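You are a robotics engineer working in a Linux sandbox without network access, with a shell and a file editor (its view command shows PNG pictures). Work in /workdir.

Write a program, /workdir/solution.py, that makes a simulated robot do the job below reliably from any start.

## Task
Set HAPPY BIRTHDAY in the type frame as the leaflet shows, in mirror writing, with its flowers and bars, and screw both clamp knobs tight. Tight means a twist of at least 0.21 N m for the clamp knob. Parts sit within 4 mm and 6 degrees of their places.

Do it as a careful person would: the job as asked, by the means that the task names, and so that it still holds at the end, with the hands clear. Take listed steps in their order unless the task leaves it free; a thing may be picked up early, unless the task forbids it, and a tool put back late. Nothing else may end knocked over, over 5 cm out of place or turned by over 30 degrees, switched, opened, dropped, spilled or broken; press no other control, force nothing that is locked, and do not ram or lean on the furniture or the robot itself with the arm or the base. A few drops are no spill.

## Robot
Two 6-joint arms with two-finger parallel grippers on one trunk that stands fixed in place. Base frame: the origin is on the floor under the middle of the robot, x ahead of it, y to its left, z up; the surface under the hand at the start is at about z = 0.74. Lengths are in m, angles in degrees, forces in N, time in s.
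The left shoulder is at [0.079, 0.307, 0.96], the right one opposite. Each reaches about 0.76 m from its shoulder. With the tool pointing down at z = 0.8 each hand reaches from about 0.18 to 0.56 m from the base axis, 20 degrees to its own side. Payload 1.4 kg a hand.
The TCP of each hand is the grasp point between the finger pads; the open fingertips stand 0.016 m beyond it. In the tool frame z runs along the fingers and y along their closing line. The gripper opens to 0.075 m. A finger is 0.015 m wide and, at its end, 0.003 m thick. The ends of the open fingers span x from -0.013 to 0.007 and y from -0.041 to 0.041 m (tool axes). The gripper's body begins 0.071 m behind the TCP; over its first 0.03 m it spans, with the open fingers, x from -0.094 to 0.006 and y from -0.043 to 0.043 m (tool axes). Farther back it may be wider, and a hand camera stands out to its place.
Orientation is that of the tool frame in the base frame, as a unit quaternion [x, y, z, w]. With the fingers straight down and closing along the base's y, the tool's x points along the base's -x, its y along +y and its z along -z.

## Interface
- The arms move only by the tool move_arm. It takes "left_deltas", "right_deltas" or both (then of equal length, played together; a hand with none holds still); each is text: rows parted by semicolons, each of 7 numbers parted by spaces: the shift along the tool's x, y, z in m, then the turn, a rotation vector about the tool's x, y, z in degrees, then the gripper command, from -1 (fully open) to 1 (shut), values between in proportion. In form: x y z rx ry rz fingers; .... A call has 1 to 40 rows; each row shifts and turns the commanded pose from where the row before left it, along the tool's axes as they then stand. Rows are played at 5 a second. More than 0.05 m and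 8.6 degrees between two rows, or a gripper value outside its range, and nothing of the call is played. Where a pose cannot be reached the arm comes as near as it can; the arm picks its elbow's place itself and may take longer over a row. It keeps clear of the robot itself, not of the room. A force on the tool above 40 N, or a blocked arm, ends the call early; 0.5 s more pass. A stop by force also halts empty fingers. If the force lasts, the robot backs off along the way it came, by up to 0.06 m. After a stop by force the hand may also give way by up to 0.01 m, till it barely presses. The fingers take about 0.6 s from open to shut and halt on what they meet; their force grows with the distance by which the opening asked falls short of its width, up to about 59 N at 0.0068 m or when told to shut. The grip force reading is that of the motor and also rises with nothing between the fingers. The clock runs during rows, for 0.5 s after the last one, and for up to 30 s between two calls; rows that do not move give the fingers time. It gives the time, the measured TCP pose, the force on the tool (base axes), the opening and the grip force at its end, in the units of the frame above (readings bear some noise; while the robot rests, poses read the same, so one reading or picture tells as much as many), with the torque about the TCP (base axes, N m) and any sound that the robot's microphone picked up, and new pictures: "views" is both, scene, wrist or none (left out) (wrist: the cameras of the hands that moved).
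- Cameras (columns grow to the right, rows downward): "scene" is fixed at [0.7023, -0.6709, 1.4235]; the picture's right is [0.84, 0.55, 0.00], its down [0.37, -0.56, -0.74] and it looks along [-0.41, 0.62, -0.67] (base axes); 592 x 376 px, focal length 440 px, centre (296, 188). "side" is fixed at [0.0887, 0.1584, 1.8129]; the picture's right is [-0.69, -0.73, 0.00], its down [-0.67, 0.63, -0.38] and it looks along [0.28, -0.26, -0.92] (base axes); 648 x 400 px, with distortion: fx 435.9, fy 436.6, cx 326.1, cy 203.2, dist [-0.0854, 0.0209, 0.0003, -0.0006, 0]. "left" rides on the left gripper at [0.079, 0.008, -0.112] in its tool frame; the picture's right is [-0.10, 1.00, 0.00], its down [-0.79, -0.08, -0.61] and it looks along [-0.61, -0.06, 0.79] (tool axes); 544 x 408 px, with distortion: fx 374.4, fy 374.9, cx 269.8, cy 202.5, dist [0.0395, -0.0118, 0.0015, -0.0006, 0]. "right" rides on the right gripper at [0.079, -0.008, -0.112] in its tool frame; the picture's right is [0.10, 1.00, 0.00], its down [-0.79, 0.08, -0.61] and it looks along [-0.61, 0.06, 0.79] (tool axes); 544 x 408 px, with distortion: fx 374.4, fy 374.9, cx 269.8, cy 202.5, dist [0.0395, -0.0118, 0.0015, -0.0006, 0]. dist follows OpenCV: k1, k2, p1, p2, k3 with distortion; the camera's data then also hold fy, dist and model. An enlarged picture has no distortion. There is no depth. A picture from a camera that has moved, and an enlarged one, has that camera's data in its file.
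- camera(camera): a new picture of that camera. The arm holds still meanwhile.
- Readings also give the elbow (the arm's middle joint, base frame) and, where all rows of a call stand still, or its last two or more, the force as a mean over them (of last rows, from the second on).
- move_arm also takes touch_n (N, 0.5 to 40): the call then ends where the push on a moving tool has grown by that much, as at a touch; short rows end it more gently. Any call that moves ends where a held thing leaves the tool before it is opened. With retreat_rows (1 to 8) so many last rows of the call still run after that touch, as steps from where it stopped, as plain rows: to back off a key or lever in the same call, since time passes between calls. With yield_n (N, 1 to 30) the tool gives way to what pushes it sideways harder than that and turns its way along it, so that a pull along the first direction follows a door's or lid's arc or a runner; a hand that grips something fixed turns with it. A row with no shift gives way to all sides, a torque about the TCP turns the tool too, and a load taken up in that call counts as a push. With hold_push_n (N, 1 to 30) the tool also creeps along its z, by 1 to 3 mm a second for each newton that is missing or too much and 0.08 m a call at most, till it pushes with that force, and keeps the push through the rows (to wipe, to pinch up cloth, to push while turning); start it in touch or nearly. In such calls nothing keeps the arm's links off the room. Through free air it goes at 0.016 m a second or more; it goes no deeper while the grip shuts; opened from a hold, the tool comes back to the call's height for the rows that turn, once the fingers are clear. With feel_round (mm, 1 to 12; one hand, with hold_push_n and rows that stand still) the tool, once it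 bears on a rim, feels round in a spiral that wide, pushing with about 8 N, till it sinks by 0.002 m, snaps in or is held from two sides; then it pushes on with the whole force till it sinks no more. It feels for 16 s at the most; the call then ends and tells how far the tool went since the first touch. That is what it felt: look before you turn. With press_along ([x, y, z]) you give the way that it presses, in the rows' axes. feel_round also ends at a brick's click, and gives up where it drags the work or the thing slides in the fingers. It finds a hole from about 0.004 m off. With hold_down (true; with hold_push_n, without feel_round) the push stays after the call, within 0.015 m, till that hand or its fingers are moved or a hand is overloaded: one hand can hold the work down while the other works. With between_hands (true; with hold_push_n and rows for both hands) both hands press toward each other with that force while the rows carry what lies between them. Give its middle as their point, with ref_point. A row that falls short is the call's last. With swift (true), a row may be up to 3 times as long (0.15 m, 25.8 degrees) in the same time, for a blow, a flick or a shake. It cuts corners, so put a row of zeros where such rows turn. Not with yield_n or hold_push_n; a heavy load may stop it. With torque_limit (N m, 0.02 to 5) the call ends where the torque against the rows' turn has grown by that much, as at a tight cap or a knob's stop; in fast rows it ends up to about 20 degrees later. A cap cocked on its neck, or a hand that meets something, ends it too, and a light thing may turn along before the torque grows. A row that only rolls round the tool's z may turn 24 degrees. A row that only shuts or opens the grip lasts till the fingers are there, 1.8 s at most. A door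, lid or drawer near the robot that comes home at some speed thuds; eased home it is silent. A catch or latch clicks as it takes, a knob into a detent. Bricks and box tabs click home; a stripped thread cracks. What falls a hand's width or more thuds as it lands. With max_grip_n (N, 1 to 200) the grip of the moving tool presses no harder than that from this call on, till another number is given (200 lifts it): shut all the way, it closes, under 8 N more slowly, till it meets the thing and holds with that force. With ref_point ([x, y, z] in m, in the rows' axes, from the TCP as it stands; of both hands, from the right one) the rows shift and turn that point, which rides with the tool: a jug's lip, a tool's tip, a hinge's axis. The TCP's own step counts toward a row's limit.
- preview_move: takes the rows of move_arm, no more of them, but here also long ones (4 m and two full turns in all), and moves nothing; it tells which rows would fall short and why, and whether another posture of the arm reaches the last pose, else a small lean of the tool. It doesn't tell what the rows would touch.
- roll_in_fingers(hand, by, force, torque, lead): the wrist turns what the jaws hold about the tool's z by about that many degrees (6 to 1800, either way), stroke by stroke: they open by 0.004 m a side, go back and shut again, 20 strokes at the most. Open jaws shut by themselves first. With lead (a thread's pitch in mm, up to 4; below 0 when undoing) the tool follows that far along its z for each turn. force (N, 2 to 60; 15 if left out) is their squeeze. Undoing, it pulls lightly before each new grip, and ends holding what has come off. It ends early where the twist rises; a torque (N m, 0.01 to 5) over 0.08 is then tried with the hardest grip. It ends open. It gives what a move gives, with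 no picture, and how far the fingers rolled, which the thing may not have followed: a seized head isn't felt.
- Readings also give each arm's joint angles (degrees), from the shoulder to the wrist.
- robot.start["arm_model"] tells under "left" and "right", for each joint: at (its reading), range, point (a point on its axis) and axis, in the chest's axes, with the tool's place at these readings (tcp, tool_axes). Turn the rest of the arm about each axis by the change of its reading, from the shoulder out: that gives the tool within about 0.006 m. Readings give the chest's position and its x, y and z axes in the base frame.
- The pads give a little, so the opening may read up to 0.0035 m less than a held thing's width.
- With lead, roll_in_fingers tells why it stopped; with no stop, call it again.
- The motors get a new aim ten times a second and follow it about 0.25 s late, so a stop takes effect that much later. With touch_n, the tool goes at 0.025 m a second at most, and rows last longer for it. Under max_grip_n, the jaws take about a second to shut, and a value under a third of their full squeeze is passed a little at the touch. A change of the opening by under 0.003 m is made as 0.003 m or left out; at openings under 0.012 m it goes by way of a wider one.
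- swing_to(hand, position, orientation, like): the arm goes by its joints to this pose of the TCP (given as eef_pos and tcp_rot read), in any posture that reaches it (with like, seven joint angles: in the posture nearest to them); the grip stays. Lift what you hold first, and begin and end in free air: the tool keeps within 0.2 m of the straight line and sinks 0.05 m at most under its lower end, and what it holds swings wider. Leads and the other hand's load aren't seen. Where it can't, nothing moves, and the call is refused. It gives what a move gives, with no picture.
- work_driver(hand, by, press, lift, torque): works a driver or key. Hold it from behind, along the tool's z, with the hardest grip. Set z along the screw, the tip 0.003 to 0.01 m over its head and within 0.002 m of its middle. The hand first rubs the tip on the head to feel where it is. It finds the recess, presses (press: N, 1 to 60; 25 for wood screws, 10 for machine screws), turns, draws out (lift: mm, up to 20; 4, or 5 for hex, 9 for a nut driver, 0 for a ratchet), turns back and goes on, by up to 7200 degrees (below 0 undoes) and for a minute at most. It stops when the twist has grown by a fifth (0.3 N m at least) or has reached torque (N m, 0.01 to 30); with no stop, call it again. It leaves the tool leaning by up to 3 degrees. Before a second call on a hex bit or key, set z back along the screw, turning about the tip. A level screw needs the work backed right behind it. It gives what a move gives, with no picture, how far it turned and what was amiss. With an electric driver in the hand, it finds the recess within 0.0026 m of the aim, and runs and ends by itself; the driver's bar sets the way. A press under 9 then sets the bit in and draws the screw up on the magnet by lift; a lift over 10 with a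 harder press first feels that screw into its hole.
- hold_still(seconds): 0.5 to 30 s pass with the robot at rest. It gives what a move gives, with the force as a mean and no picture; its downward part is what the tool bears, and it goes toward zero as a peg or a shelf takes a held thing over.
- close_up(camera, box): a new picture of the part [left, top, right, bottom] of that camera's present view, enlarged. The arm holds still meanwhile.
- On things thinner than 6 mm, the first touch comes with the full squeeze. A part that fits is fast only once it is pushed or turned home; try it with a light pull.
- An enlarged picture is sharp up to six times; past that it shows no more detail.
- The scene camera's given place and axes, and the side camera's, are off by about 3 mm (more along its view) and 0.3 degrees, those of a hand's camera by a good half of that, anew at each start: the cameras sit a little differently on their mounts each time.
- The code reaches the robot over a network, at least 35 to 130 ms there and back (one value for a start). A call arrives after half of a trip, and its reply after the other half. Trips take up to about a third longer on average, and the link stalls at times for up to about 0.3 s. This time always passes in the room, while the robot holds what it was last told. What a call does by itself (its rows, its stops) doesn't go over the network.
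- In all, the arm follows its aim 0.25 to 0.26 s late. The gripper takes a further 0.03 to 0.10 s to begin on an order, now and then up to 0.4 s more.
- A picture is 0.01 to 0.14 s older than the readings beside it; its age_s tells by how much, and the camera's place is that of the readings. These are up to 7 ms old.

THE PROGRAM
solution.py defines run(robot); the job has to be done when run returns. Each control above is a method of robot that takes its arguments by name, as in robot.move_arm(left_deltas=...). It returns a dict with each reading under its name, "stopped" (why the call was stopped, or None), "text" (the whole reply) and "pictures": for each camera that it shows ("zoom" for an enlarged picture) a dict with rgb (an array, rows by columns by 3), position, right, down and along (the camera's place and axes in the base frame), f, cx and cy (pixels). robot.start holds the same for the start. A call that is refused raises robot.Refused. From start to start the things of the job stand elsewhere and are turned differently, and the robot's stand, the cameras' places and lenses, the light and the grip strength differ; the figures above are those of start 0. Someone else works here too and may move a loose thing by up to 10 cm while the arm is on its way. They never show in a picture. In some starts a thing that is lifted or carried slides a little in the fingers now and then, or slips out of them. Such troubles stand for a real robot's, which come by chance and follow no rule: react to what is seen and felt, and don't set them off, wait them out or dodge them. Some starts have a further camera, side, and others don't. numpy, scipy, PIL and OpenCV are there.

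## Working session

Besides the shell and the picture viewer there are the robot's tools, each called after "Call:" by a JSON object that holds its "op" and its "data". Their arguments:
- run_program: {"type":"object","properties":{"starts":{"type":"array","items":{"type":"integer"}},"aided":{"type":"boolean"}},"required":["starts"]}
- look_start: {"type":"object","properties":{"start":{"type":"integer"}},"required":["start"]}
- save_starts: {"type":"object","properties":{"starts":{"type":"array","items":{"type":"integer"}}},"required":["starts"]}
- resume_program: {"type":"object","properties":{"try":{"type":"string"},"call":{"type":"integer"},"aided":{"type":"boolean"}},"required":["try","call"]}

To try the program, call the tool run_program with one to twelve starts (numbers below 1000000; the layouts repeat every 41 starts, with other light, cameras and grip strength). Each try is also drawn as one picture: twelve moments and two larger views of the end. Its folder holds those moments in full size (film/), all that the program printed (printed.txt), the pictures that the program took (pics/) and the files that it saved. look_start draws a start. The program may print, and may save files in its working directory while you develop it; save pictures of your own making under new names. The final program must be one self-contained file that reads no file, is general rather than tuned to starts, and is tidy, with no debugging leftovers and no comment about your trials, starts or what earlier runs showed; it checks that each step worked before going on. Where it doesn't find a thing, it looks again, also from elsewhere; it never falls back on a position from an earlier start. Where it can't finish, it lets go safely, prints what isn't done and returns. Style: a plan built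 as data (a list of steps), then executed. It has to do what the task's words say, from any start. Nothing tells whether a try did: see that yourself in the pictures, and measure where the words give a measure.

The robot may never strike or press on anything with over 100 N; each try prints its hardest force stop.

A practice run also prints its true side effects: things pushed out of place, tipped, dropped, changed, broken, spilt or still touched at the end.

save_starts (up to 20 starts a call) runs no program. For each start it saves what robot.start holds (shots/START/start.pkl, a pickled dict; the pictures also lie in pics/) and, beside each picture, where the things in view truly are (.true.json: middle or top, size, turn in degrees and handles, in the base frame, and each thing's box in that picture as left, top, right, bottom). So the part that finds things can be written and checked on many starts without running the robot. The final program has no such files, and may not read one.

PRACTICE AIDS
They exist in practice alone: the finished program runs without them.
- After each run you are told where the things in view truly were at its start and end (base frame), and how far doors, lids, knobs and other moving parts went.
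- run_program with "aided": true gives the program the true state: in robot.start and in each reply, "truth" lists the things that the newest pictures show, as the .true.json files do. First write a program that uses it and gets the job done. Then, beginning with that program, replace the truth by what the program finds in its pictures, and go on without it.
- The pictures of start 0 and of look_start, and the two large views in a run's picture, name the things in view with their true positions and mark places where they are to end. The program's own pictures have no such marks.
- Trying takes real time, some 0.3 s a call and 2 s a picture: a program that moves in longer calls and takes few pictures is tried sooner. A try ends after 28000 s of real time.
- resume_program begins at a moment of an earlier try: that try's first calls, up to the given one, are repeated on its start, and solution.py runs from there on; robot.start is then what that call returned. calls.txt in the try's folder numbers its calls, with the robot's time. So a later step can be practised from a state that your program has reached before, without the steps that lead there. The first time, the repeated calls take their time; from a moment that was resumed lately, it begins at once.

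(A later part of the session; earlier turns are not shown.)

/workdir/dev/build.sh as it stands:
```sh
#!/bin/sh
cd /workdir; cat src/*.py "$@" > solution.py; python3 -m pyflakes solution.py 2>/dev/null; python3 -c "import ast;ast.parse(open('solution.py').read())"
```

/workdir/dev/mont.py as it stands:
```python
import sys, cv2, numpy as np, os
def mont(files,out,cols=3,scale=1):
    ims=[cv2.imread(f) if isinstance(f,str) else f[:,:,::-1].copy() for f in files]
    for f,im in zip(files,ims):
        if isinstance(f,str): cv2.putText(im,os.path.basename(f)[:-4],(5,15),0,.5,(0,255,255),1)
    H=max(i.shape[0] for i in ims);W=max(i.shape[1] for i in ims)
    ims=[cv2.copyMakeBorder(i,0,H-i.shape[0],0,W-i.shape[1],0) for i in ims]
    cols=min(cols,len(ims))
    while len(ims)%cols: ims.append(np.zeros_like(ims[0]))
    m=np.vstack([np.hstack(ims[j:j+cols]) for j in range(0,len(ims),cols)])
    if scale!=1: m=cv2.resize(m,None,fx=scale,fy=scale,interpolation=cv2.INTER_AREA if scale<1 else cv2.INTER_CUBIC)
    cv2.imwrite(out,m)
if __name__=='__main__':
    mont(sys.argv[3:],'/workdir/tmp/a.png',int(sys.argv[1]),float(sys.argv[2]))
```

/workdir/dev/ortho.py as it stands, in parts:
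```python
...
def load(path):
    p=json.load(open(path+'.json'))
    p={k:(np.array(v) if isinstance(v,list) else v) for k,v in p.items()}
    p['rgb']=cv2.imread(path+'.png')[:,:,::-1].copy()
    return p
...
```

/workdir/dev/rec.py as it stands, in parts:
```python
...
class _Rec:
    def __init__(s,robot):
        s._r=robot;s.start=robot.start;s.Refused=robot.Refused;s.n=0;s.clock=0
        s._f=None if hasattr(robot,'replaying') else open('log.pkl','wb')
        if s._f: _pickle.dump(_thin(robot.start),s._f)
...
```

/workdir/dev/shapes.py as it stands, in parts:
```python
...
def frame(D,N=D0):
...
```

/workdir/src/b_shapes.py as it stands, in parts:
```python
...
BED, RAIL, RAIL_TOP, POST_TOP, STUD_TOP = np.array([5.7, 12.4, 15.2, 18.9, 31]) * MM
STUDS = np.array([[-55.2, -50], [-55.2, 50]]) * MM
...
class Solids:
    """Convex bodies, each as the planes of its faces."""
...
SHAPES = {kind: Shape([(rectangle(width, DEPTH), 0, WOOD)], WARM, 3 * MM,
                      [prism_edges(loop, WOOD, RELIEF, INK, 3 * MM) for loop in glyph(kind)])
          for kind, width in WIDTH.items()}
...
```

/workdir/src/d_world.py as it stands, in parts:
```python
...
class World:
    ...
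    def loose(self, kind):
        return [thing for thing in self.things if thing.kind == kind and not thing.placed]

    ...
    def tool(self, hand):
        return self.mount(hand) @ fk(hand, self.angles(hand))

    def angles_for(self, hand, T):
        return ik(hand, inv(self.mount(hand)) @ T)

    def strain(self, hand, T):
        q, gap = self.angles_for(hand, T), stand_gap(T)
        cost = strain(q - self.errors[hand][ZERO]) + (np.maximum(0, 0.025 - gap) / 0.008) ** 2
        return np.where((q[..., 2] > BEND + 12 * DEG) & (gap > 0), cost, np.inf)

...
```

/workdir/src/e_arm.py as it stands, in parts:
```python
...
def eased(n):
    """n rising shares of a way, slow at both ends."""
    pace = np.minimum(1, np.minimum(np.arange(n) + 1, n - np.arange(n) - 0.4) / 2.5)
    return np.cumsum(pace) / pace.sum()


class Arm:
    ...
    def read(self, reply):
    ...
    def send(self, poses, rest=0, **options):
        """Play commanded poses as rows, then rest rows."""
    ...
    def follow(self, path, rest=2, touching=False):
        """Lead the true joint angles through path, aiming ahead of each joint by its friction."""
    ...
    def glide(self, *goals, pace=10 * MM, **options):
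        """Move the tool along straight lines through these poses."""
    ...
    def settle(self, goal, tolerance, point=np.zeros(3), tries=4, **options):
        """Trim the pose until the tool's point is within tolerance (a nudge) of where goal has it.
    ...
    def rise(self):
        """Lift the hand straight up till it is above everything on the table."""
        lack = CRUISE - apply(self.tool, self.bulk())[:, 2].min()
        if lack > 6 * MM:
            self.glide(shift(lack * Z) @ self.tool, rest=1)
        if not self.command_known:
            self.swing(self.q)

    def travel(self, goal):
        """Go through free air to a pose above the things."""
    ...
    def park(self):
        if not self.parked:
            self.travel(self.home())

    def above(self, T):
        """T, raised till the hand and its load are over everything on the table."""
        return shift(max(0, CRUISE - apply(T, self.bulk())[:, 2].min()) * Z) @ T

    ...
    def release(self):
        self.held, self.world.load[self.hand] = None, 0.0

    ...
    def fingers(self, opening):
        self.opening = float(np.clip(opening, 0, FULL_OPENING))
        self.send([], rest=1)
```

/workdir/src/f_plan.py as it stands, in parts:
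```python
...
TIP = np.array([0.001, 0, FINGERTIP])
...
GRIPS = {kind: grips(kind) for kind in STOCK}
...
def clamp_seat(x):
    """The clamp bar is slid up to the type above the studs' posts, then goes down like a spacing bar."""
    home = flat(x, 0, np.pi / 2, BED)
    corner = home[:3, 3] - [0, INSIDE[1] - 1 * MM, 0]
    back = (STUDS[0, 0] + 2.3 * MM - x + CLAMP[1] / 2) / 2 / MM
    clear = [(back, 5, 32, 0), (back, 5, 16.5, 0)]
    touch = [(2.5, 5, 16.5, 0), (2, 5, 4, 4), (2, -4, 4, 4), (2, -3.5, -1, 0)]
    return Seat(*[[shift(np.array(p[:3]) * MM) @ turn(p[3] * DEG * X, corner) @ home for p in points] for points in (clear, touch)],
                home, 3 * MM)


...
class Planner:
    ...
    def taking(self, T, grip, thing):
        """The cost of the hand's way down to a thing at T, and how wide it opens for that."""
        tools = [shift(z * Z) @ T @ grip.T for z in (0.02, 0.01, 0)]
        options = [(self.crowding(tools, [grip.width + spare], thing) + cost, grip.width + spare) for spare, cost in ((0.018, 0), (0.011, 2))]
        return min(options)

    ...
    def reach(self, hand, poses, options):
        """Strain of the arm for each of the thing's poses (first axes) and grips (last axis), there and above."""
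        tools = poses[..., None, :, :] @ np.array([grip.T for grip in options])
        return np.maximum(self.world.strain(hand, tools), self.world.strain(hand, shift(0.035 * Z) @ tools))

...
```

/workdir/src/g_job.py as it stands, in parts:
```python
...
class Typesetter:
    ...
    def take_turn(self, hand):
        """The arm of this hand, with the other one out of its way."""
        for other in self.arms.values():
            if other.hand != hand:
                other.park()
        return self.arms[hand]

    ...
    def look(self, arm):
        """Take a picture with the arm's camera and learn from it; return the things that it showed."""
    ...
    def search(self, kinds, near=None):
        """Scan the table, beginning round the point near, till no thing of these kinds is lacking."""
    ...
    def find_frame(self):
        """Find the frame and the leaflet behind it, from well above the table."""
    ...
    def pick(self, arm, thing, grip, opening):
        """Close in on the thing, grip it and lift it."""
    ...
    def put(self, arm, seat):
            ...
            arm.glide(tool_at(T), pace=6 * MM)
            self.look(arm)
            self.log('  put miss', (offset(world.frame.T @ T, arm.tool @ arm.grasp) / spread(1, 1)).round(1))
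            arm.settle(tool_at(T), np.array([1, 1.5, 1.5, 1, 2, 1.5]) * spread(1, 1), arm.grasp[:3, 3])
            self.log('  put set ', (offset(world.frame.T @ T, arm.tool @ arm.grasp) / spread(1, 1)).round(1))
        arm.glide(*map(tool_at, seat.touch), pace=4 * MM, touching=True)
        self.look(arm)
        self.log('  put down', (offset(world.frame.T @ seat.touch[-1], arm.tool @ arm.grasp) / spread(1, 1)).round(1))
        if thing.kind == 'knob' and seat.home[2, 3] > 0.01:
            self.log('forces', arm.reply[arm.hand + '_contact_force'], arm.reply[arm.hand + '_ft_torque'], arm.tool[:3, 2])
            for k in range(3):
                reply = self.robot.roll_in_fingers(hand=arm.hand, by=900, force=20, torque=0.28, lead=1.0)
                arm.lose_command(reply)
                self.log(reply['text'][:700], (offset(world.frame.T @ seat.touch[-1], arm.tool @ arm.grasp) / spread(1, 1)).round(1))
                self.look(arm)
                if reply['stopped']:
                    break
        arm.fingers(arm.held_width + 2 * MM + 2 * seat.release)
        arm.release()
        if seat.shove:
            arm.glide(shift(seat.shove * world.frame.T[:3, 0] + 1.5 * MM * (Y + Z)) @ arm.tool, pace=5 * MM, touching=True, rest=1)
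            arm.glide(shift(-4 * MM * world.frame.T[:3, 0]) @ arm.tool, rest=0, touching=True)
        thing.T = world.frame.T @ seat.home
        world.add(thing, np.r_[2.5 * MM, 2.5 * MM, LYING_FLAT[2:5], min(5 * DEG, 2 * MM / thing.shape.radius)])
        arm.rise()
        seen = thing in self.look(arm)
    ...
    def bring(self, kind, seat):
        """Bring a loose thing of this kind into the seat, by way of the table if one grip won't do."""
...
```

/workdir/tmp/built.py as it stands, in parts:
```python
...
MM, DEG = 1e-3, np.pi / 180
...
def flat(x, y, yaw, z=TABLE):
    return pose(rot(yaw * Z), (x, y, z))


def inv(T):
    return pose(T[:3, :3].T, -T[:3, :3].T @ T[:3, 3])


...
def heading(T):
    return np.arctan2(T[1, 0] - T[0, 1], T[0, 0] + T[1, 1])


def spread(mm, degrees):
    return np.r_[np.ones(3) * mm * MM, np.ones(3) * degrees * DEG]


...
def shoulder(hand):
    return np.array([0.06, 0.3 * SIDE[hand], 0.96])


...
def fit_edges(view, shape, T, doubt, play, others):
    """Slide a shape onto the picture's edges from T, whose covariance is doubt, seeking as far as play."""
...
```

View /workdir/tmp/a.png

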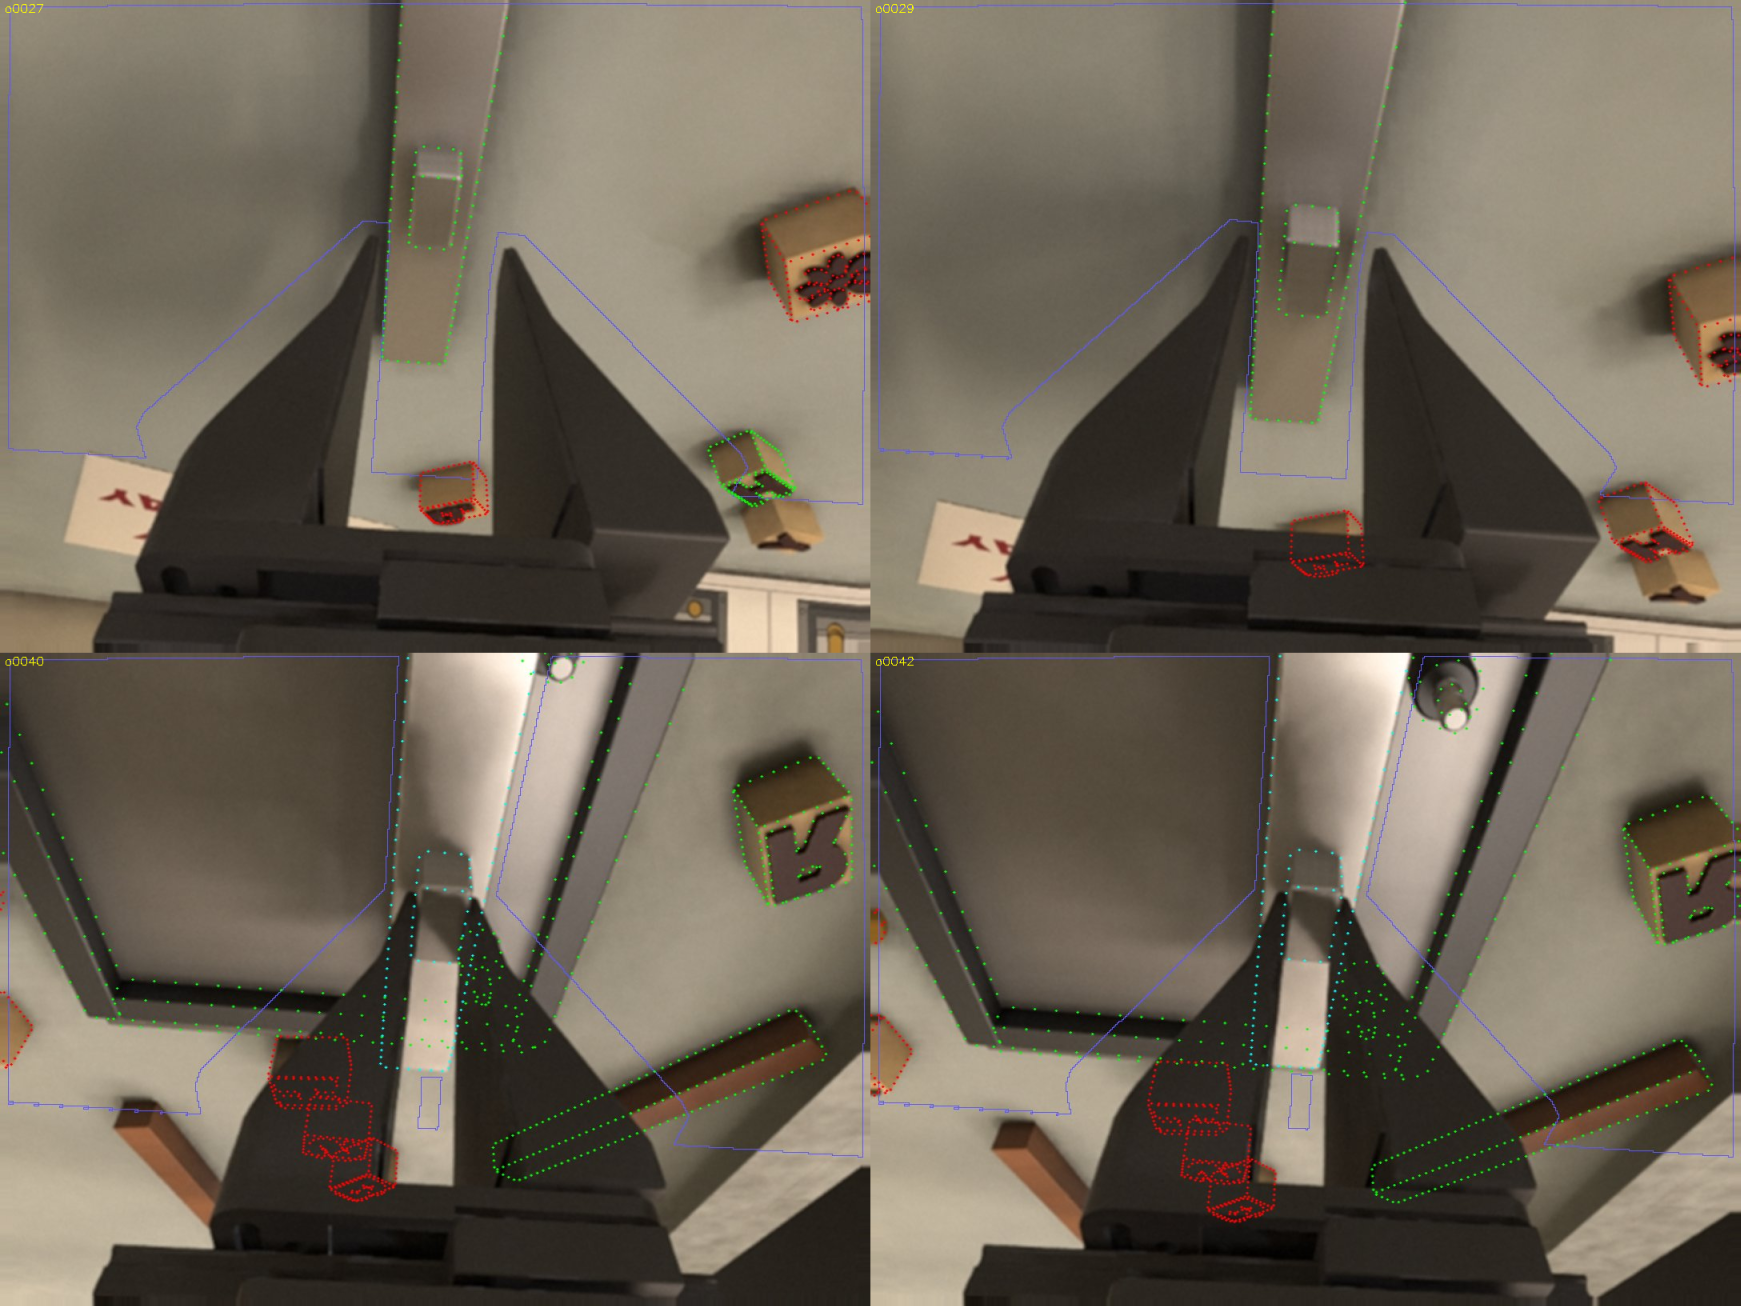

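```bash
cd /workdir; ls runs/014_start0/ | grep -v jpg; python3 dev/mont.py 2 0.8 runs/014_start0/o00{15,22,45,58}.jpg; grep -n "" runs/014_start0/calls.txt | sed -n 33,47p
```

```text
calls.txt
film
film.png
out.txt
pics
printed.txt
solution.py
33:33 75.2 s camera
34:34 79.7 s move_arm
35:35 79.8 s camera
36:36 82.1 s move_arm
37:37 82.2 s camera
38:38 83.9 s move_arm
39:39 85.9 s move_arm
40:40 86.0 s camera
41:41 90.7 s move_arm
42:42 90.8 s camera
43:43 92.2 s move_arm
44:44 93.8 s move_arm
45:45 93.9 s camera
46:46 99.6 s move_arm
47:47 105.0 s move_arm
```

View /workdir/tmp/a.png

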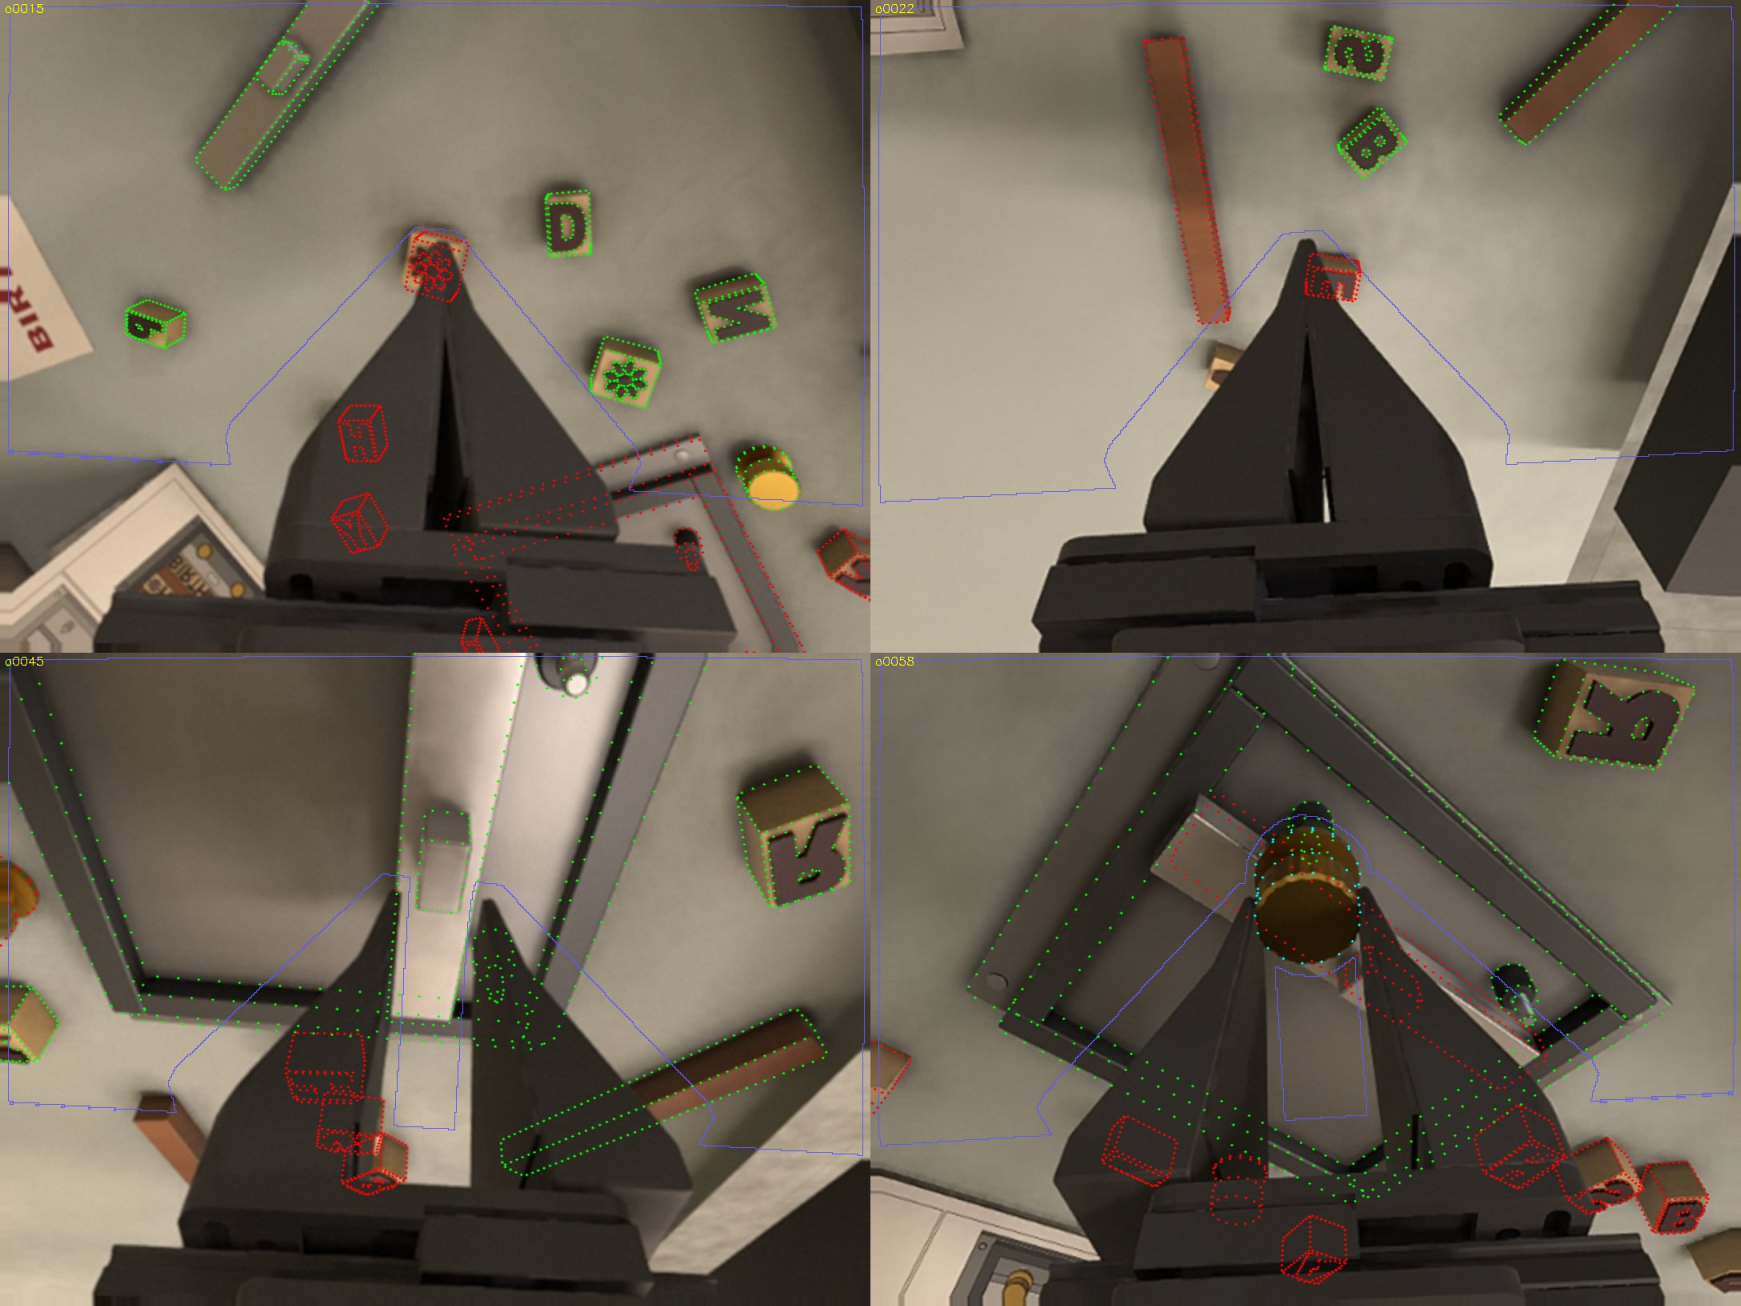

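```bash
cd /workdir; ls -la runs/01[1-4]_start0/*.pkl; du -sh runs/014_start0; sed -n 1,12p runs/014_start0/calls.txt; ls runs/014_start0/pics | head -5; ls runs/014_start0/pics | wc -l; df -h . | tail -1
```

```text
-rw-r--r-- 1 agent agent 40361641 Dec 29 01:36 runs/011_start0/log.pkl
-rw-r--r-- 1 agent agent   377871 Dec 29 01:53 runs/013_start0/data.pkl
18M	runs/014_start0
1 1.1 s swing_to
2 2.0 s move_arm
3 3.5 s swing_to
4 4.5 s move_arm
5 9.1 s move_arm
6 9.2 s camera
7 13.3 s move_arm
8 13.4 s camera
9 20.1 s move_arm
10 20.2 s camera
11 24.8 s move_arm
12 24.9 s camera
000_left.json
000_left.png
000_right.json
000_right.png
000_scene.json
78
/dev/vda        252G  2.4G   79G   3% /
```

```bash
cd /workdir; ls runs/012_start0 | wc -l; ls runs/012_start0 | grep -v jpg; ls -la runs/013_start0 | head -20; python3 - <<'E'
import pickle
f=open('runs/011_start0/log.pkl','rb')
s=pickle.load(f);print({k:type(v) for k,v in s.items()})
print({k:type(v) for k,v in s['pictures']['left'].items()})
for i in range(7):
    n,k,r=pickle.load(f);print(n,{k:type(v).__name__ for k,v in r.items()} if i in(1,5) else '')
E
```

```text
145
calls.txt
film
film.png
out.txt
pics
printed.txt
solution.py
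total 2024
drwxr-xr-x  4 agent agent    4096 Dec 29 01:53 .
drwxr-xr-x 19 agent agent    4096 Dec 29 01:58 ..
-rw-r--r--  1 agent agent   25208 Jan  1  1970 calls.txt
-rw-r--r--  1 agent agent  377871 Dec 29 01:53 data.pkl
drwxr-xr-x  2 agent agent    4096 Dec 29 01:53 film
-rw-r--r--  1 agent agent 1562155 Jan  1  1970 film.png
drwxr-xr-x  2 agent agent    4096 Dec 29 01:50 pics
-rw-r--r--  1 agent agent       0 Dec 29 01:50 printed.txt
-rw-r--r--  1 agent agent   80621 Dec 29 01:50 solution.py
{'stopped': <class 'NoneType'>, 'text': <class 'str'>, 'clock': <class 'float'>, 'left_eef_pos': <class 'list'>, 'left_tcp_rot': <class 'list'>, 'left_contact_force': <class 'list'>, 'left_ft_torque': <class 'list'>, 'left_grip_width': <class 'float'>, 'left_grip_force': <class 'float'>, 'left_joint angles': <class 'list'>, 'left_elbow': <class 'list'>, 'right_eef_pos': <class 'list'>, 'right_tcp_rot': <class 'list'>, 'right_contact_force': <class 'list'>, 'right_ft_torque': <class 'list'>, 'right_grip_width': <class 'float'>, 'right_grip_force': <class 'float'>, 'right_joint angles': <class 'list'>, 'right_elbow': <class 'list'>, 'chest position': <class 'list'>, 'chest axes': <class 'list'>, 'pictures': <class 'dict'>, 'arm_model': <class 'dict'>}
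{'position': <class 'numpy.ndarray'>, 'right': <class 'numpy.ndarray'>, 'down': <class 'numpy.ndarray'>, 'along': <class 'numpy.ndarray'>, 'f': <class 'float'>, 'cx': <class 'float'>, 'cy': <class 'float'>, 'fy': <class 'float'>, 'dist': <class 'numpy.ndarray'>, 'model': <class 'str'>, 'age_s': <class 'float'>, 'rgb': <class 'numpy.ndarray'>}
swing_to 
move_arm {'stopped': 'NoneType', 'text': 'str', 'clock': 'float', 'left_eef_pos': 'list', 'left_tcp_rot': 'list', 'left_contact_force': 'list', 'left_mean force': 'list', 'left_ft_torque': 'list', 'left_grip_width': 'float', 'left_grip_force': 'float', 'left_joint angles': 'list', 'left_elbow': 'list', 'right_eef_pos': 'list', 'right_tcp_rot': 'list', 'right_contact_force': 'list', 'right_mean force': 'list', 'right_ft_torque': 'list', 'right_grip_width': 'float', 'right_grip_force': 'float', 'right_joint angles': 'list', 'right_elbow': 'list', "left joints allow a turn about the tool's z of": 'list', 'chest position': 'list', 'chest axes': 'list', 'pictures': 'dict'}
swing_to 
move_arm 
move_arm 
camera {'stopped': 'NoneType', 'text': 'str', 'taken': 'str', 'pictures': 'dict'}
move_arm 
```

```bash
cd /workdir; python3 - <<'E'
import re
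p='dev/rec.py';s=open(p).read()
s=s.replace("s._f=None if hasattr(robot,'replaying') else","s._f=None if type(robot).__name__=='Fake' else")
open(p,'w').write(s)
p='src/f_plan.py';s=open(p).read()
s=s.replace("""    clear = [(back, 5, 32, 0), (back, 5, 16.5, 0)]
    touch = [(2.5, 5, 16.5, 0), (2, 5, 4, 4), (2, -4, 4, 4), (2, -3.5, -1, 0)]""","""    clear = [(back, 5, 28, 5), (back, 5, 13.5, 5)]
    touch = [(2, 5, 13.5, 5), (1.5, 5, -0.5, 5), (1.5, -4, 0, 5), (1.5, -3.5, -2, 0)]""")
open(p,'w').write(s)
p='src/g_job.py';s=open(p).read()
a=s.index("        if thing.kind == 'knob' and seat.home");b=s.index("        arm.fingers(arm.held_width + 2 * MM")
s=s[:a]+s[b:]
open(p,'w').write(s)
E
cat > dev/x6.py <<'E'

def knob_test(job,stud,hand):
    w=job.world;arm=job.take_turn(hand)
    knob=min(w.loose('knob'),key=lambda t:np.linalg.norm(t.T[:2,3]-shoulder(hand)[:2]))
    opts=[g for g in GRIPS['knob'] if g.T[2,2]<-.999]
    costs=job.planner.reach(hand,knob.T,opts)+np.array([job.planner.taking(knob.T,g,knob)[0] for g in opts])
    grip=opts[costs.argmin()]
    job.pick(arm,knob,grip,0.043)
    top=STUD_TOP
    def at(yaw,z): return w.frame.T@flat(*stud,yaw,z)@inv(arm.grasp if arm.held else grasp)
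    def where(): 
        T=inv(w.frame.T)@arm.tool@(arm.grasp if arm.held else grasp)
        r=arm.reply
        return ((T[:3,3]-[*stud,0])/MM).round(1),(T[:2,2]/DEG).round(1),round(heading(T)/DEG),'F',r[hand+'_contact_force'],r[hand+'_ft_torque'],r[hand+'_grip_width'],r['text'][-60:] if 'sound' in r['text'] else ''
    yaws=np.arange(360,-360,-4)*DEG
    ok=np.isfinite(w.strain(hand,np.array([at(y,top) for y in yaws])))
    runs=[list(g) for k,g in itertools.groupby(range(len(yaws)),key=lambda i:ok[i]) if k]
    run_=max(runs,key=len);y0,y1=yaws[run_[0]],yaws[run_[-1]]
    job.log('stroke',y0/DEG,y1/DEG)
    arm.travel(arm.above(at(y0,top+10*MM)));job.look(arm)
    for z in (10,3):
        arm.glide(at(y0,top+z*MM),pace=6*MM);job.look(arm)
        arm.settle(at(y0,top+z*MM),np.array([.6,.6,1.5,1,1,4])*spread(1,1),arm.grasp[:3,3]);job.log('hover',*where())
    for z in (-3,-8):
        arm.glide(at(y0,top+z*MM),pace=3*MM,touching=True);job.look(arm);job.log('press',z,*where())
    def roll(a,b,z0,z1,**k):
        n=int(abs(b-a)/(7*DEG))+3
        arm.follow([w.angles_for(hand,at(a+(b-a)*s,z0+(z1-z0)*s)) for s in eased(n)],**k)
    ys=np.linspace(y0,y1,7)
    for a,b in zip(ys,ys[1:]):
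        roll(a,b,top-8*MM,top-8*MM,touching=True);job.look(arm);job.log('roll',*where())
    z=(inv(w.frame.T)@arm.tool@arm.grasp)[2,3]
    arm.glide(at(y1,z+8*MM),pace=3*MM,touching=True);job.look(arm);job.log('lift',*where())
    z2=(inv(w.frame.T)@arm.tool@arm.grasp)[2,3]
    if z2>z+4*MM:
        arm.glide(at(y1,top-8*MM),pace=3*MM,touching=True)
        roll(y1,y0,top-8*MM,top-8*MM,touching=True);job.look(arm);job.log('back',*where())
        for a,b in zip(ys,ys[1:]):
            roll(a,b,top-14*MM,top-14*MM,touching=True);job.look(arm);job.log('roll',*where())
        z=(inv(w.frame.T)@arm.tool@arm.grasp)[2,3]
        arm.glide(at(y1,z+8*MM),pace=3*MM,touching=True);job.look(arm);job.log('lift',*where())
    arm.glide(at(y1,z),pace=3*MM,touching=True)
    grasp=arm.grasp
    for k in range(12):
        arm.fingers(0.037);arm.release()
        arm.glide(at(y1,z+0*MM),touching=True)
        roll(y1,y0,z,z)
        view=job.look(arm)
        fit=fit_edges(arm.view,SHAPES['knob'],w.frame.T@flat(*stud,0,z),np.diag(np.array([1*MM,1*MM,3*MM,3*DEG,3*DEG,.01])**2),5*MM,Solids([]))
        if fit is None or fit.share<.4: job.log('knob lost',fit and fit.share);break
        T=inv(w.frame.T)@fit.T;job.log('knob',((T[:3,3]-[*stud,0])/MM).round(1),(T[:2,2]/DEG).round(1),fit.share);z=T[2,3]
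        arm.settle(at(y0,z),np.array([1,1,1,1.5,1.5,4])*spread(1,1),TIP)
        arm.opening=0;arm.send([],rest=1,max_grip_n=25);job.log('grip',*where())
        if arm.width<.02: break
        for a,b in zip(ys[::2],ys[2::2]):
            roll(a,b,z-3*MM,z-3*MM,touching=True);job.log('roll',*where())
    arm.fingers(0.04);arm.release();arm.rise();job.look(arm)

def run(robot):
    t0=_time.time()
    job=Typesetter(_Rec(robot))
    try:
        job.find_frame();job.search(['clamp','knob']);w=job.world;w.found_at=[np.array(p) for p in ((.2,-.4),(.2,.4),(.5,.4),(.5,-.4))]
        job.bring('clamp',clamp_seat(-33.2*MM))
        knob_test(job,STUDS[1],'left')
        for a in job.arms.values(): a.park()
    except Exception: job.log(_tb.format_exc())
    print('%.0f s'%(_time.time()-t0))
E
sh dev/build.sh dev/rec.py dev/x6.py
```

```text
(no output)
```

Call:
{"op": "run_program", "data": {"starts": [0]}}

```text
start 0: the program ran to its end; ended at 404 s after 175 calls; force stops 0; side effects: lp knob0 is still touched; picture: runs/015_start0/film.png
truly, at the start (base frame, m): flower type block middle [0.366, -0.27, 0.752], turned 138.0 degrees; letter h type block middle [0.481, -0.194, 0.752], turned 160.0 degrees; letter a type block middle [0.508, 0.114, 0.752], turned -83.0 degrees; letter p type block middle [0.243, -0.402, 0.752], turned -32.0 degrees; letter p type block middle [0.561, -0.317, 0.752], turned -135.0 degrees; letter y type block middle [0.298, 0.448, 0.752], turned 130.0 degrees; flower type block middle [0.3, -0.166, 0.752], turned 49.0 degrees; letter b type block middle [0.348, 0.222, 0.752], turned -44.0 degrees; letter i type block middle [0.492, -0.008, 0.752], turned -1.0 degrees; letter r type block middle [0.232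, -0.007, 0.752], turned 32.0 degrees; letter t type block middle [0.173, -0.117, 0.752], turned -76.0 degrees; letter h type block middle [0.372, 0.129, 0.752], turned 95.0 degrees; letter d type block middle [0.291, -0.255, 0.752], turned -22.0 degrees; letter a type block middle [0.42, 0.377, 0.752], turned -107.0 degrees; letter y type block middle [0.525, -0.133, 0.752], turned 178.0 degrees; spacing bar middle [0.222, 0.146, 0.747], turned -128.0 degrees
truly, at the end (base frame, m): flower type block middle [0.366, -0.27, 0.752], turned 138.0 degrees; letter h type block middle [0.481, -0.194, 0.752], turned 160.0 degrees; letter a type block middle [0.508, 0.114, 0.752], turned -83.0 degrees; letter p type block middle [0.243, -0.402, 0.752], turned -32.0 degrees; letter p type block middle [0.561, -0.317, 0.752], turned -135.0 degrees; letter y type block middle [0.298, 0.448, 0.752], turned 130.0 degrees; flower type block middle [0.3, -0.166, 0.752], turned 49.0 degrees; letter b type block middle [0.348, 0.222, 0.752], turned -44.0 degrees; letter i type block middle [0.492, -0.008, 0.752], turned -1.0 degrees; letter r type block middle [0.232, -0.007, 0.752], turned 32.0 degrees; letter t type block middle [0.173, -0.117, 0.752], turned -76.0 degrees; letter h type block middle [0.372, 0.129, 0.752], turned 95.0 degrees; letter d type block middle [0.291, -0.255, 0.752], turned -22.0 degrees; letter a type block middle [0.42, 0.377, 0.752], turned -107.0 degrees; letter y type block middle [0.525, -0.133, 0.752], turned 178.0 degrees; spacing bar middle [0.222, 0.146, 0.747], turned -128.0 degrees
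364 s
```

```bash
cd /workdir; grep -v "grasp (" runs/015_start0/out.txt | cut -c1-220; tail -5 runs/015_start0/calls.txt
```

```text
   8    13 easel [(np.float64(0.7191020966698609), array([ 0.599, -0.009]), np.float64(0.15271630954950383))]
  10    20 scan ['bar', 'clamp', '*', 'H', 'A', 'P', 'Y', 'T', 'D', 'E', 'N']
  12    24 scan ['bar', 'clamp', '*', 'H', 'A', 'P', 'Y', 'T', 'D', 'N']
  14    29 scan ['bar', 'clamp', '*', 'H', 'A', 'P', 'Y', 'T', 'D', 'N']
  16    33 scan ['bar', 'clamp', '*', 'H', 'A', 'P', 'Y', 'T', 'D', 'N']
  19    45 scan ['bar', 'clamp', '*', 'H', 'A', 'P', 'Y', 'D', 'N']
  21    51 scan ['bar', 'clamp', '*', 'A', 'P', 'Y', 'N']
  24    62 scan ['bar', 'clamp', '*', 'A', 'P', 'N']
  26    68 scan ['clamp', '*', 'P', 'N']
  29    75 scan ['*', 'P', 'N']
  29    75 move clamp right cost 0.0 direct [ 0.38  -0.397] [-1.794  0.    34.931] [ 0.174  0.    -0.985] 0.03
  33    82   pick miss [ 1.3 -1.3  1.2 -0.2  0.  -0.4]
  34    84   pick set  [ 0.4  0.1  0.   0.2  0.2 -0.2]
  35    85   width 0.0114 0.012 58.9
  41    94   put miss [ 2.8  1.2  0.1  0.1 -0.2 -0. ]
  42    96   put set  [-0.7 -0.6 -0.4 -0.2  0.6  0. ]
  44    98   put miss [ 1.9 -0.1  0.6  0.  -0.1 -0.2]
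  45    99   put set  [-0.5 -1.2  0.  -0.1  0.5 -0.2]
  47   104   put down [ 0.7  4.8  2.6  1.3 -0.4  0.2]
  50   107   lies True [1.5 0.9 0.  0.1 0.  0.4]
  55   121   pick miss [ 0.4  0.5  0.5  0.1 -0.3 -2.4]
  58   125   pick set  [ 0.8  0.4  0.5  0.6 -0.5 -0.1]
  59   126   width 0.0244 0.025 59.5
  61   128 stroke 24.0 -212.0
  66   134 hover [-0.1  0.4 41.3] [-0.  -0.2] 25 F [0.3, -0.9, 0.2] [0.01, -0.01, -0.06] 0.0244 
  69   138 hover [ 0.   0.6 33.4] [-0.  -0.1] 23 F [0.4, -0.9, -1.6] [0.06, -0.01, 0.05] 0.0244 
  71   140 press -3 [ 0.4 -0.  27.9] [-0.3 -1.5] 24 F [1.7, 1.0, 4.0] [0.15, 0.08, -0.02] 0.0244 
  73   142 press -8 [ 0.4  0.1 27.9] [-0.1 -1.6] 24 F [-0.3, 0.5, 5.0] [0.21, -0.09, 0.03] 0.0244 
  75   145 roll [ 0.4  0.1 27.3] [-1.4 -0.9] -15 F [-2.7, 1.7, 2.6] [0.22, 0.08, 0.05] 0.0244 
  77   148 roll [ 0.2 -0.  27.6] [-1.6  0.1] -54 F [-3.4, 1.5, 1.5] [0.09, 0.1, 0.05] 0.0244 
  79   151 roll [ 0.4 -0.1 27.7] [-1.2  1.2] -94 F [2.1, -2.3, -0.1] [0.02, -0.01, 0.07] 0.0244 
  81   154 roll [ 0.2 -0.3 25.8] [ 0.  -2.4] -133 F [2.0, -3.1, 0.2] [-0.07, 0.06, 0.08] 0.0244 
  83   157 roll [ 0.3 -0.2 25.7] [-1.8 -2.2] -172 F [1.8, -2.4, 0.3] [-0.12, 0.04, 0.09] 0.0244 
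  85   160 roll [ 0.8  0.1 25.8] [-2.8 -0.7] 148 F [0.8, -1.6, -0.1] [-0.11, -0.02, 0.07] 0.0244 
  87   162 lift [ 0.6 -0.  27.3] [1.2 0.7] 148 F [0.0, -0.5, -10.7] [0.26, -0.07, 0.04] 0.0244 
  92   175 knob [ 0.2 -0.6 27.4] [-0.4 -1.8] 0.7777777777777778
  94   178 grip [ 0.3 -0.6 27.2] [0.3 0.4] 22 F [-0.8, -1.1, 0.8] [0.02, 0.05, 0.06] 0.025 
  95   182 roll [ 0.  -0.4 26.7] [-0.2  0.2] -54 F [-1.6, 1.0, 0.2] [0.15, 0.14, 0.07] 0.025 
  96   186 roll [ 0.3  0.2 26.3] [ 0.1 -0.1] -133 F [3.5, -1.9, 0.3] [-0.07, 0.05, 0.08] 0.025 
  97   190 roll [ 0.4 -0.1 25.8] [0.1 0.3] 149 F [0.9, -2.7, -0.6] [-0.05, 0.14, 0.06] 0.025 
 101   201 knob [ 0.2 -0.5 25.6] [1.8 2. ] 0.782608695652174
 103   204 grip [ 0.3 -0.  25.7] [ 0.4 -0.4] 24 F [-0.8, 1.5, 0.6] [0.04, -0.05, -0.01] 0.0248 
 104   208 roll [ 0.7 -0.4 24.9] [-0.1 -0. ] -54 F [-1.8, 2.7, 1.1] [0.01, 0.05, 0.04] 0.0248 
 105   212 roll [ 0.6 -0.6 24.7] [0.  0.1] -133 F [2.3, -3.1, -0.9] [-0.05, 0.0, 0.08] 0.0248 
 106   216 roll [ 0.  -0.2 24.4] [0.3 0.3] 149 F [-0.1, -1.5, 0.1] [-0.18, -0.07, 0.08] 0.0248 
 110   227 knob [ 0.2 -0.5 26.1] [-0.3 -2. ] 0.7333333333333333
 112   230 grip [ 0.5  0.3 26.5] [-0.1 -0.3] 24 F [0.3, 0.8, -0.8] [-0.05, -0.05, -0.03] 0.0248 
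 113   234 roll [ 0.1 -0.3 25.7] [ 0.  -0.1] -55 F [-1.3, 3.1, 1.7] [-0.15, -0.02, 0.07] 0.0248 
 114   238 roll [ 0.6  0.  25.9] [0.2 0.2] -133 F [2.2, -1.7, 0.4] [-0.08, 0.04, 0.07] 0.0248 
 115   242 roll [ 0.5 -0.1 25.3] [0.1 0.1] 149 F [1.4, -1.3, 0.0] [-0.15, -0.01, 0.06] 0.0248 
 119   253 knob [ 0.3 -0.4 24.4] [1.6 2.2] 0.7391304347826086
 121   256 grip [ 0.5  0.6 24.1] [ 0.6 -0.4] 25 F [-1.6, 2.4, 2.4] [0.04, -0.05, -0.08] 0.0248 
 122   260 roll [ 0.9 -0.3 23.6] [-0.1 -0.1] -54 F [-2.7, 1.7, 0.3] [-0.06, -0.02, 0.08] 0.0248 
 123   264 roll [ 0.5 -0.5 23.4] [0.2 0.3] -133 F [1.9, -3.1, -0.8] [-0.08, 0.02, 0.07] 0.0248 
 124   268 roll [-0.1 -0.1 23.1] [0.4 0.2] 149 F [0.6, -1.4, -0.2] [-0.24, -0.06, 0.11] 0.0248 
 128   279 knob [ 0.3 -0.6 25. ] [-0.3 -1.8] 0.7555555555555555
 131   283 grip [ 1.2  0.6 25.1] [-0.2 -0.2] 22 F [0.3, -0.1, -0.2] [0.03, -0.03, 0.04] 0.0248 
 132   287 roll [ 1.  -0.5 24.5] [-0.2 -0. ] -54 F [-2.4, 2.5, 1.1] [-0.01, -0.03, 0.11] 0.0248 
 133   291 roll [ 0.4 -0.6 24.4] [0.  0.2] -133 F [1.8, -3.2, -0.3] [0.01, 0.03, 0.1] 0.0246 
 134   295 roll [-0.2  0.  23.9] [0.6 0.1] 149 F [0.3, -1.7, 0.8] [-0.18, -0.04, 0.07] 0.0246 
 138   306 knob [ 0.3 -0.5 23.2] [1.6 2.1] 0.7391304347826086
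 142   311 grip [ 0.7  0.4 23.9] [-0.3 -0.5] 23 F [-0.1, 0.0, 0.5] [0.01, -0.02, 0.05] 0.0252 
 143   315 roll [ 0.8 -0.4 23.3] [-0.1  0. ] -54 F [-1.3, 2.6, 1.8] [0.21, 0.07, 0.02] 0.025 
 144   319 roll [ 0.6 -0.  23. ] [ 0.1 -0.2] -133 F [2.4, -3.0, 0.9] [-0.11, -0.05, 0.05] 0.025 
 145   323 roll [ 0.4 -0.1 22.7] [0.1 0.2] 149 F [0.9, -1.0, -0.6] [-0.25, -0.09, 0.07] 0.025 
 149   334 knob [ 0.3 -0.6 23.8] [-0.3 -1.7] 0.7555555555555555
 151   337 grip [ 1.   0.2 24.1] [-0.2 -0. ] 23 F [0.2, 0.7, 0.5] [-0.05, -0.06, 0.04] 0.0246 
 152   341 roll [ 1.1 -0.5 23.5] [ 0.  -0.1] -54 F [-4.2, 1.5, 1.1] [0.12, 0.02, 0.1] 0.0246 
 153   345 roll [ 0.6 -0.5 23.3] [ 0.1 -0.3] -133 F [2.2, -2.0, -1.3] [-0.08, -0.11, 0.06] 0.0246 
 154   349 roll [-0.   0.  22.6] [ 0.5 -0.1] 149 F [0.0, -1.5, 0.3] [-0.17, -0.12, 0.1] 0.0246 
 158   360 knob [ 0.3 -0.5 22. ] [1.6 2.1] 0.717391304347826
 160   363 grip [ 0.3  0.5 21.6] [ 0.5 -0.6] 24 F [-3.4, 2.5, -0.2] [-0.02, -0.12, 0.05] 0.025 
 161   367 roll [ 0.7 -0.2 21.2] [-0.  -0.3] -54 F [-2.5, 2.2, 0.3] [0.03, 0.1, 0.05] 0.025 
 162   371 roll [ 0.4 -0.2 21.1] [ 0.2 -0.2] -133 F [1.4, -2.1, -0.6] [-0.11, -0.1, 0.09] 0.025 
 163   375 roll [ 0.3  0.2 20.7] [ 0.5 -0. ] 149 F [0.6, -1.5, -0.3] [-0.24, -0.14, 0.07] 0.0248 
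 167   386 knob [ 0.2 -0.6 22.7] [-0.2 -1.9] 0.7333333333333333
 172   393 grip [ 0.8 -0.2 23.1] [ 0.4 -0.8] 23 F [-1.0, 1.8, 2.3] [-0.06, -0.14, -0.01] 0.0248 
 173   397 roll [ 0.6 -0.3 22.4] [ 0.2 -0.3] -52 F [-2.6, 3.0, 0.8] [0.0, -0.01, 0.33] 0.0248 
 174   401 roll [ 1.  -5.6 22.5] [-0.4  0.8] -133 F [1.4, -3.6, -1.1] [0.01, -0.01, 0.16] 0.024 
 175   404 STOPPED move_arm stopped in row 9 (left hand): the held thing left the tool; the commanded pose is now the measured one
 175   404 Traceback (most recent call last):
  File "solution.py", line 1694, in run
    knob_test(job,STUDS[1],'left')
    ~~~~~~~~~^^^^^^^^^^^^^^^^^^^^^
  File "solution.py", line 1685, in knob_test
    roll(a,b,z-3*MM,z-3*MM,touching=True);job.log('roll',*where())
    ~~~~^^^^^^^^^^^^^^^^^^^^^^^^^^^^^^^^^
  File "solution.py", line 1657, in roll
    arm.follow([w.angles_for(hand,at(a+(b-a)*s,z0+(z1-z0)*s)) for s in eased(n)],**k)
    ~~~~~~~~~~^^^^^^^^^^^^^^^^^^^^^^^^^^^^^^^^^^^^^^^^^^^^^^^^^^^^^^^^^^^^^^^^^^^^^^^
  File "solution.py", line 1046, in follow
    self.send([fk(self.hand, np.clip(aim, lowest, HIGH - DEG)) for aim in aims], rest)
    ~~~~~~~~~^^^^^^^^^^^^^^^^^^^^^^^^^^^^^^^^^^^^^^^^^^^^^^^^^^^^^^^^^^^^^^^^^^^^^^^^^
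  File "solution.py", line 1015, in send
    return self.after_stop()
           ~~~~~~~~~~~~~~~^^
  File "solution.py", line 1022, in after_stop
    raise (Dropped if self.held and self.width < self.held_width - 4 * MM else Trouble)(f'the {self.hand} arm stopped: {reason}')
<run_path>.Trouble: the left arm stopped: stopped in row 9 (left hand): the held thing left the tool; the commanded pose is now the measured one

171 391.2 s move_arm
172 392.6 s move_arm
173 396.6 s move_arm
174 401.1 s move_arm
175 404.3 s move_arm
```

```bash
cd /workdir; sed -n '/stroke/,/ knob \[/p' runs/015_start0/out.txt | cut -c1-200; python3 dev/mont.py 3 0.55 runs/015_start0/o0{073,081,092,101,158,167}.jpg
```

```text
  61   128 stroke 24.0 -212.0
  63   131   grasp (array([ 0.1,  0.1, -0.4,  0. , -0.3,  0. ]), np.float64(0.76), np.int64(22))
  65   133   grasp (array([ 0. , -0.1, -0.2,  0. , -0.1,  0. ]), np.float64(0.76), np.int64(22))
  66   134 hover [-0.1  0.4 41.3] [-0.  -0.2] 25 F [0.3, -0.9, 0.2] [0.01, -0.01, -0.06] 0.0244 
  68   136   grasp (array([-0. ,  0. ,  0. ,  0. , -0.1,  0. ]), np.float64(0.72), np.int64(21))
  69   138 hover [ 0.   0.6 33.4] [-0.  -0.1] 23 F [0.4, -0.9, -1.6] [0.06, -0.01, 0.05] 0.0244 
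  71   140   grasp (array([-0.5,  0.1, -0.1, -0.1, -1.5,  0. ]), np.float64(0.69), np.int64(20))
  71   140 press -3 [ 0.4 -0.  27.9] [-0.3 -1.5] 24 F [1.7, 1.0, 4.0] [0.15, 0.08, -0.02] 0.0244 
  73   142   grasp (array([-0.4,  0. , -0.2, -0. , -1.4,  0. ]), np.float64(0.71), np.int64(20))
  73   142 press -8 [ 0.4  0.1 27.9] [-0.1 -1.6] 24 F [-0.3, 0.5, 5.0] [0.21, -0.09, 0.03] 0.0244 
  75   145   grasp (array([-0.6, -0. , -0. , -0. , -1.6,  0. ]), np.float64(0.75), np.int64(21))
  75   145 roll [ 0.4  0.1 27.3] [-1.4 -0.9] -15 F [-2.7, 1.7, 2.6] [0.22, 0.08, 0.05] 0.0244 
  77   148   grasp (array([-0.3, -0.1, -0.4,  0. , -1.7,  0. ]), np.float64(0.71), np.int64(20))
  77   148 roll [ 0.2 -0.  27.6] [-1.6  0.1] -54 F [-3.4, 1.5, 1.5] [0.09, 0.1, 0.05] 0.0244 
  79   151   grasp (array([-0.4,  0. , -0.2, -0. , -1.7, -0. ]), np.float64(0.67), np.int64(18))
  79   151 roll [ 0.4 -0.1 27.7] [-1.2  1.2] -94 F [2.1, -2.3, -0.1] [0.02, -0.01, 0.07] 0.0244 
  81   154   grasp (array([-1.1, -0.1,  1.6, -0. ,  2.3,  0. ]), np.float64(0.71), np.int64(20))
  81   154 roll [ 0.2 -0.3 25.8] [ 0.  -2.4] -133 F [2.0, -3.1, 0.2] [-0.07, 0.06, 0.08] 0.0244 
  83   157   grasp (array([ 0.8,  0.2,  0.4, -0.1,  2.9,  0. ]), np.float64(0.75), np.int64(21))
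  83   157 roll [ 0.3 -0.2 25.7] [-1.8 -2.2] -172 F [1.8, -2.4, 0.3] [-0.12, 0.04, 0.09] 0.0244 
  85   160   grasp (array([ 1.3,  0.2, -0.1,  0. ,  3.1,  0. ]), np.float64(0.83), np.int64(24))
  85   160 roll [ 0.8  0.1 25.8] [-2.8 -0.7] 148 F [0.8, -1.6, -0.1] [-0.11, -0.02, 0.07] 0.0244 
  87   162   grasp (array([ 0.9, -0.1, -0.8,  0.1, -1.2,  0. ]), np.float64(0.79), np.int64(23))
  87   162 lift [ 0.6 -0.  27.3] [1.2 0.7] 148 F [0.0, -0.5, -10.7] [0.26, -0.07, 0.04] 0.0244 
  92   175 knob [ 0.2 -0.6 27.4] [-0.4 -1.8] 0.7777777777777778
```

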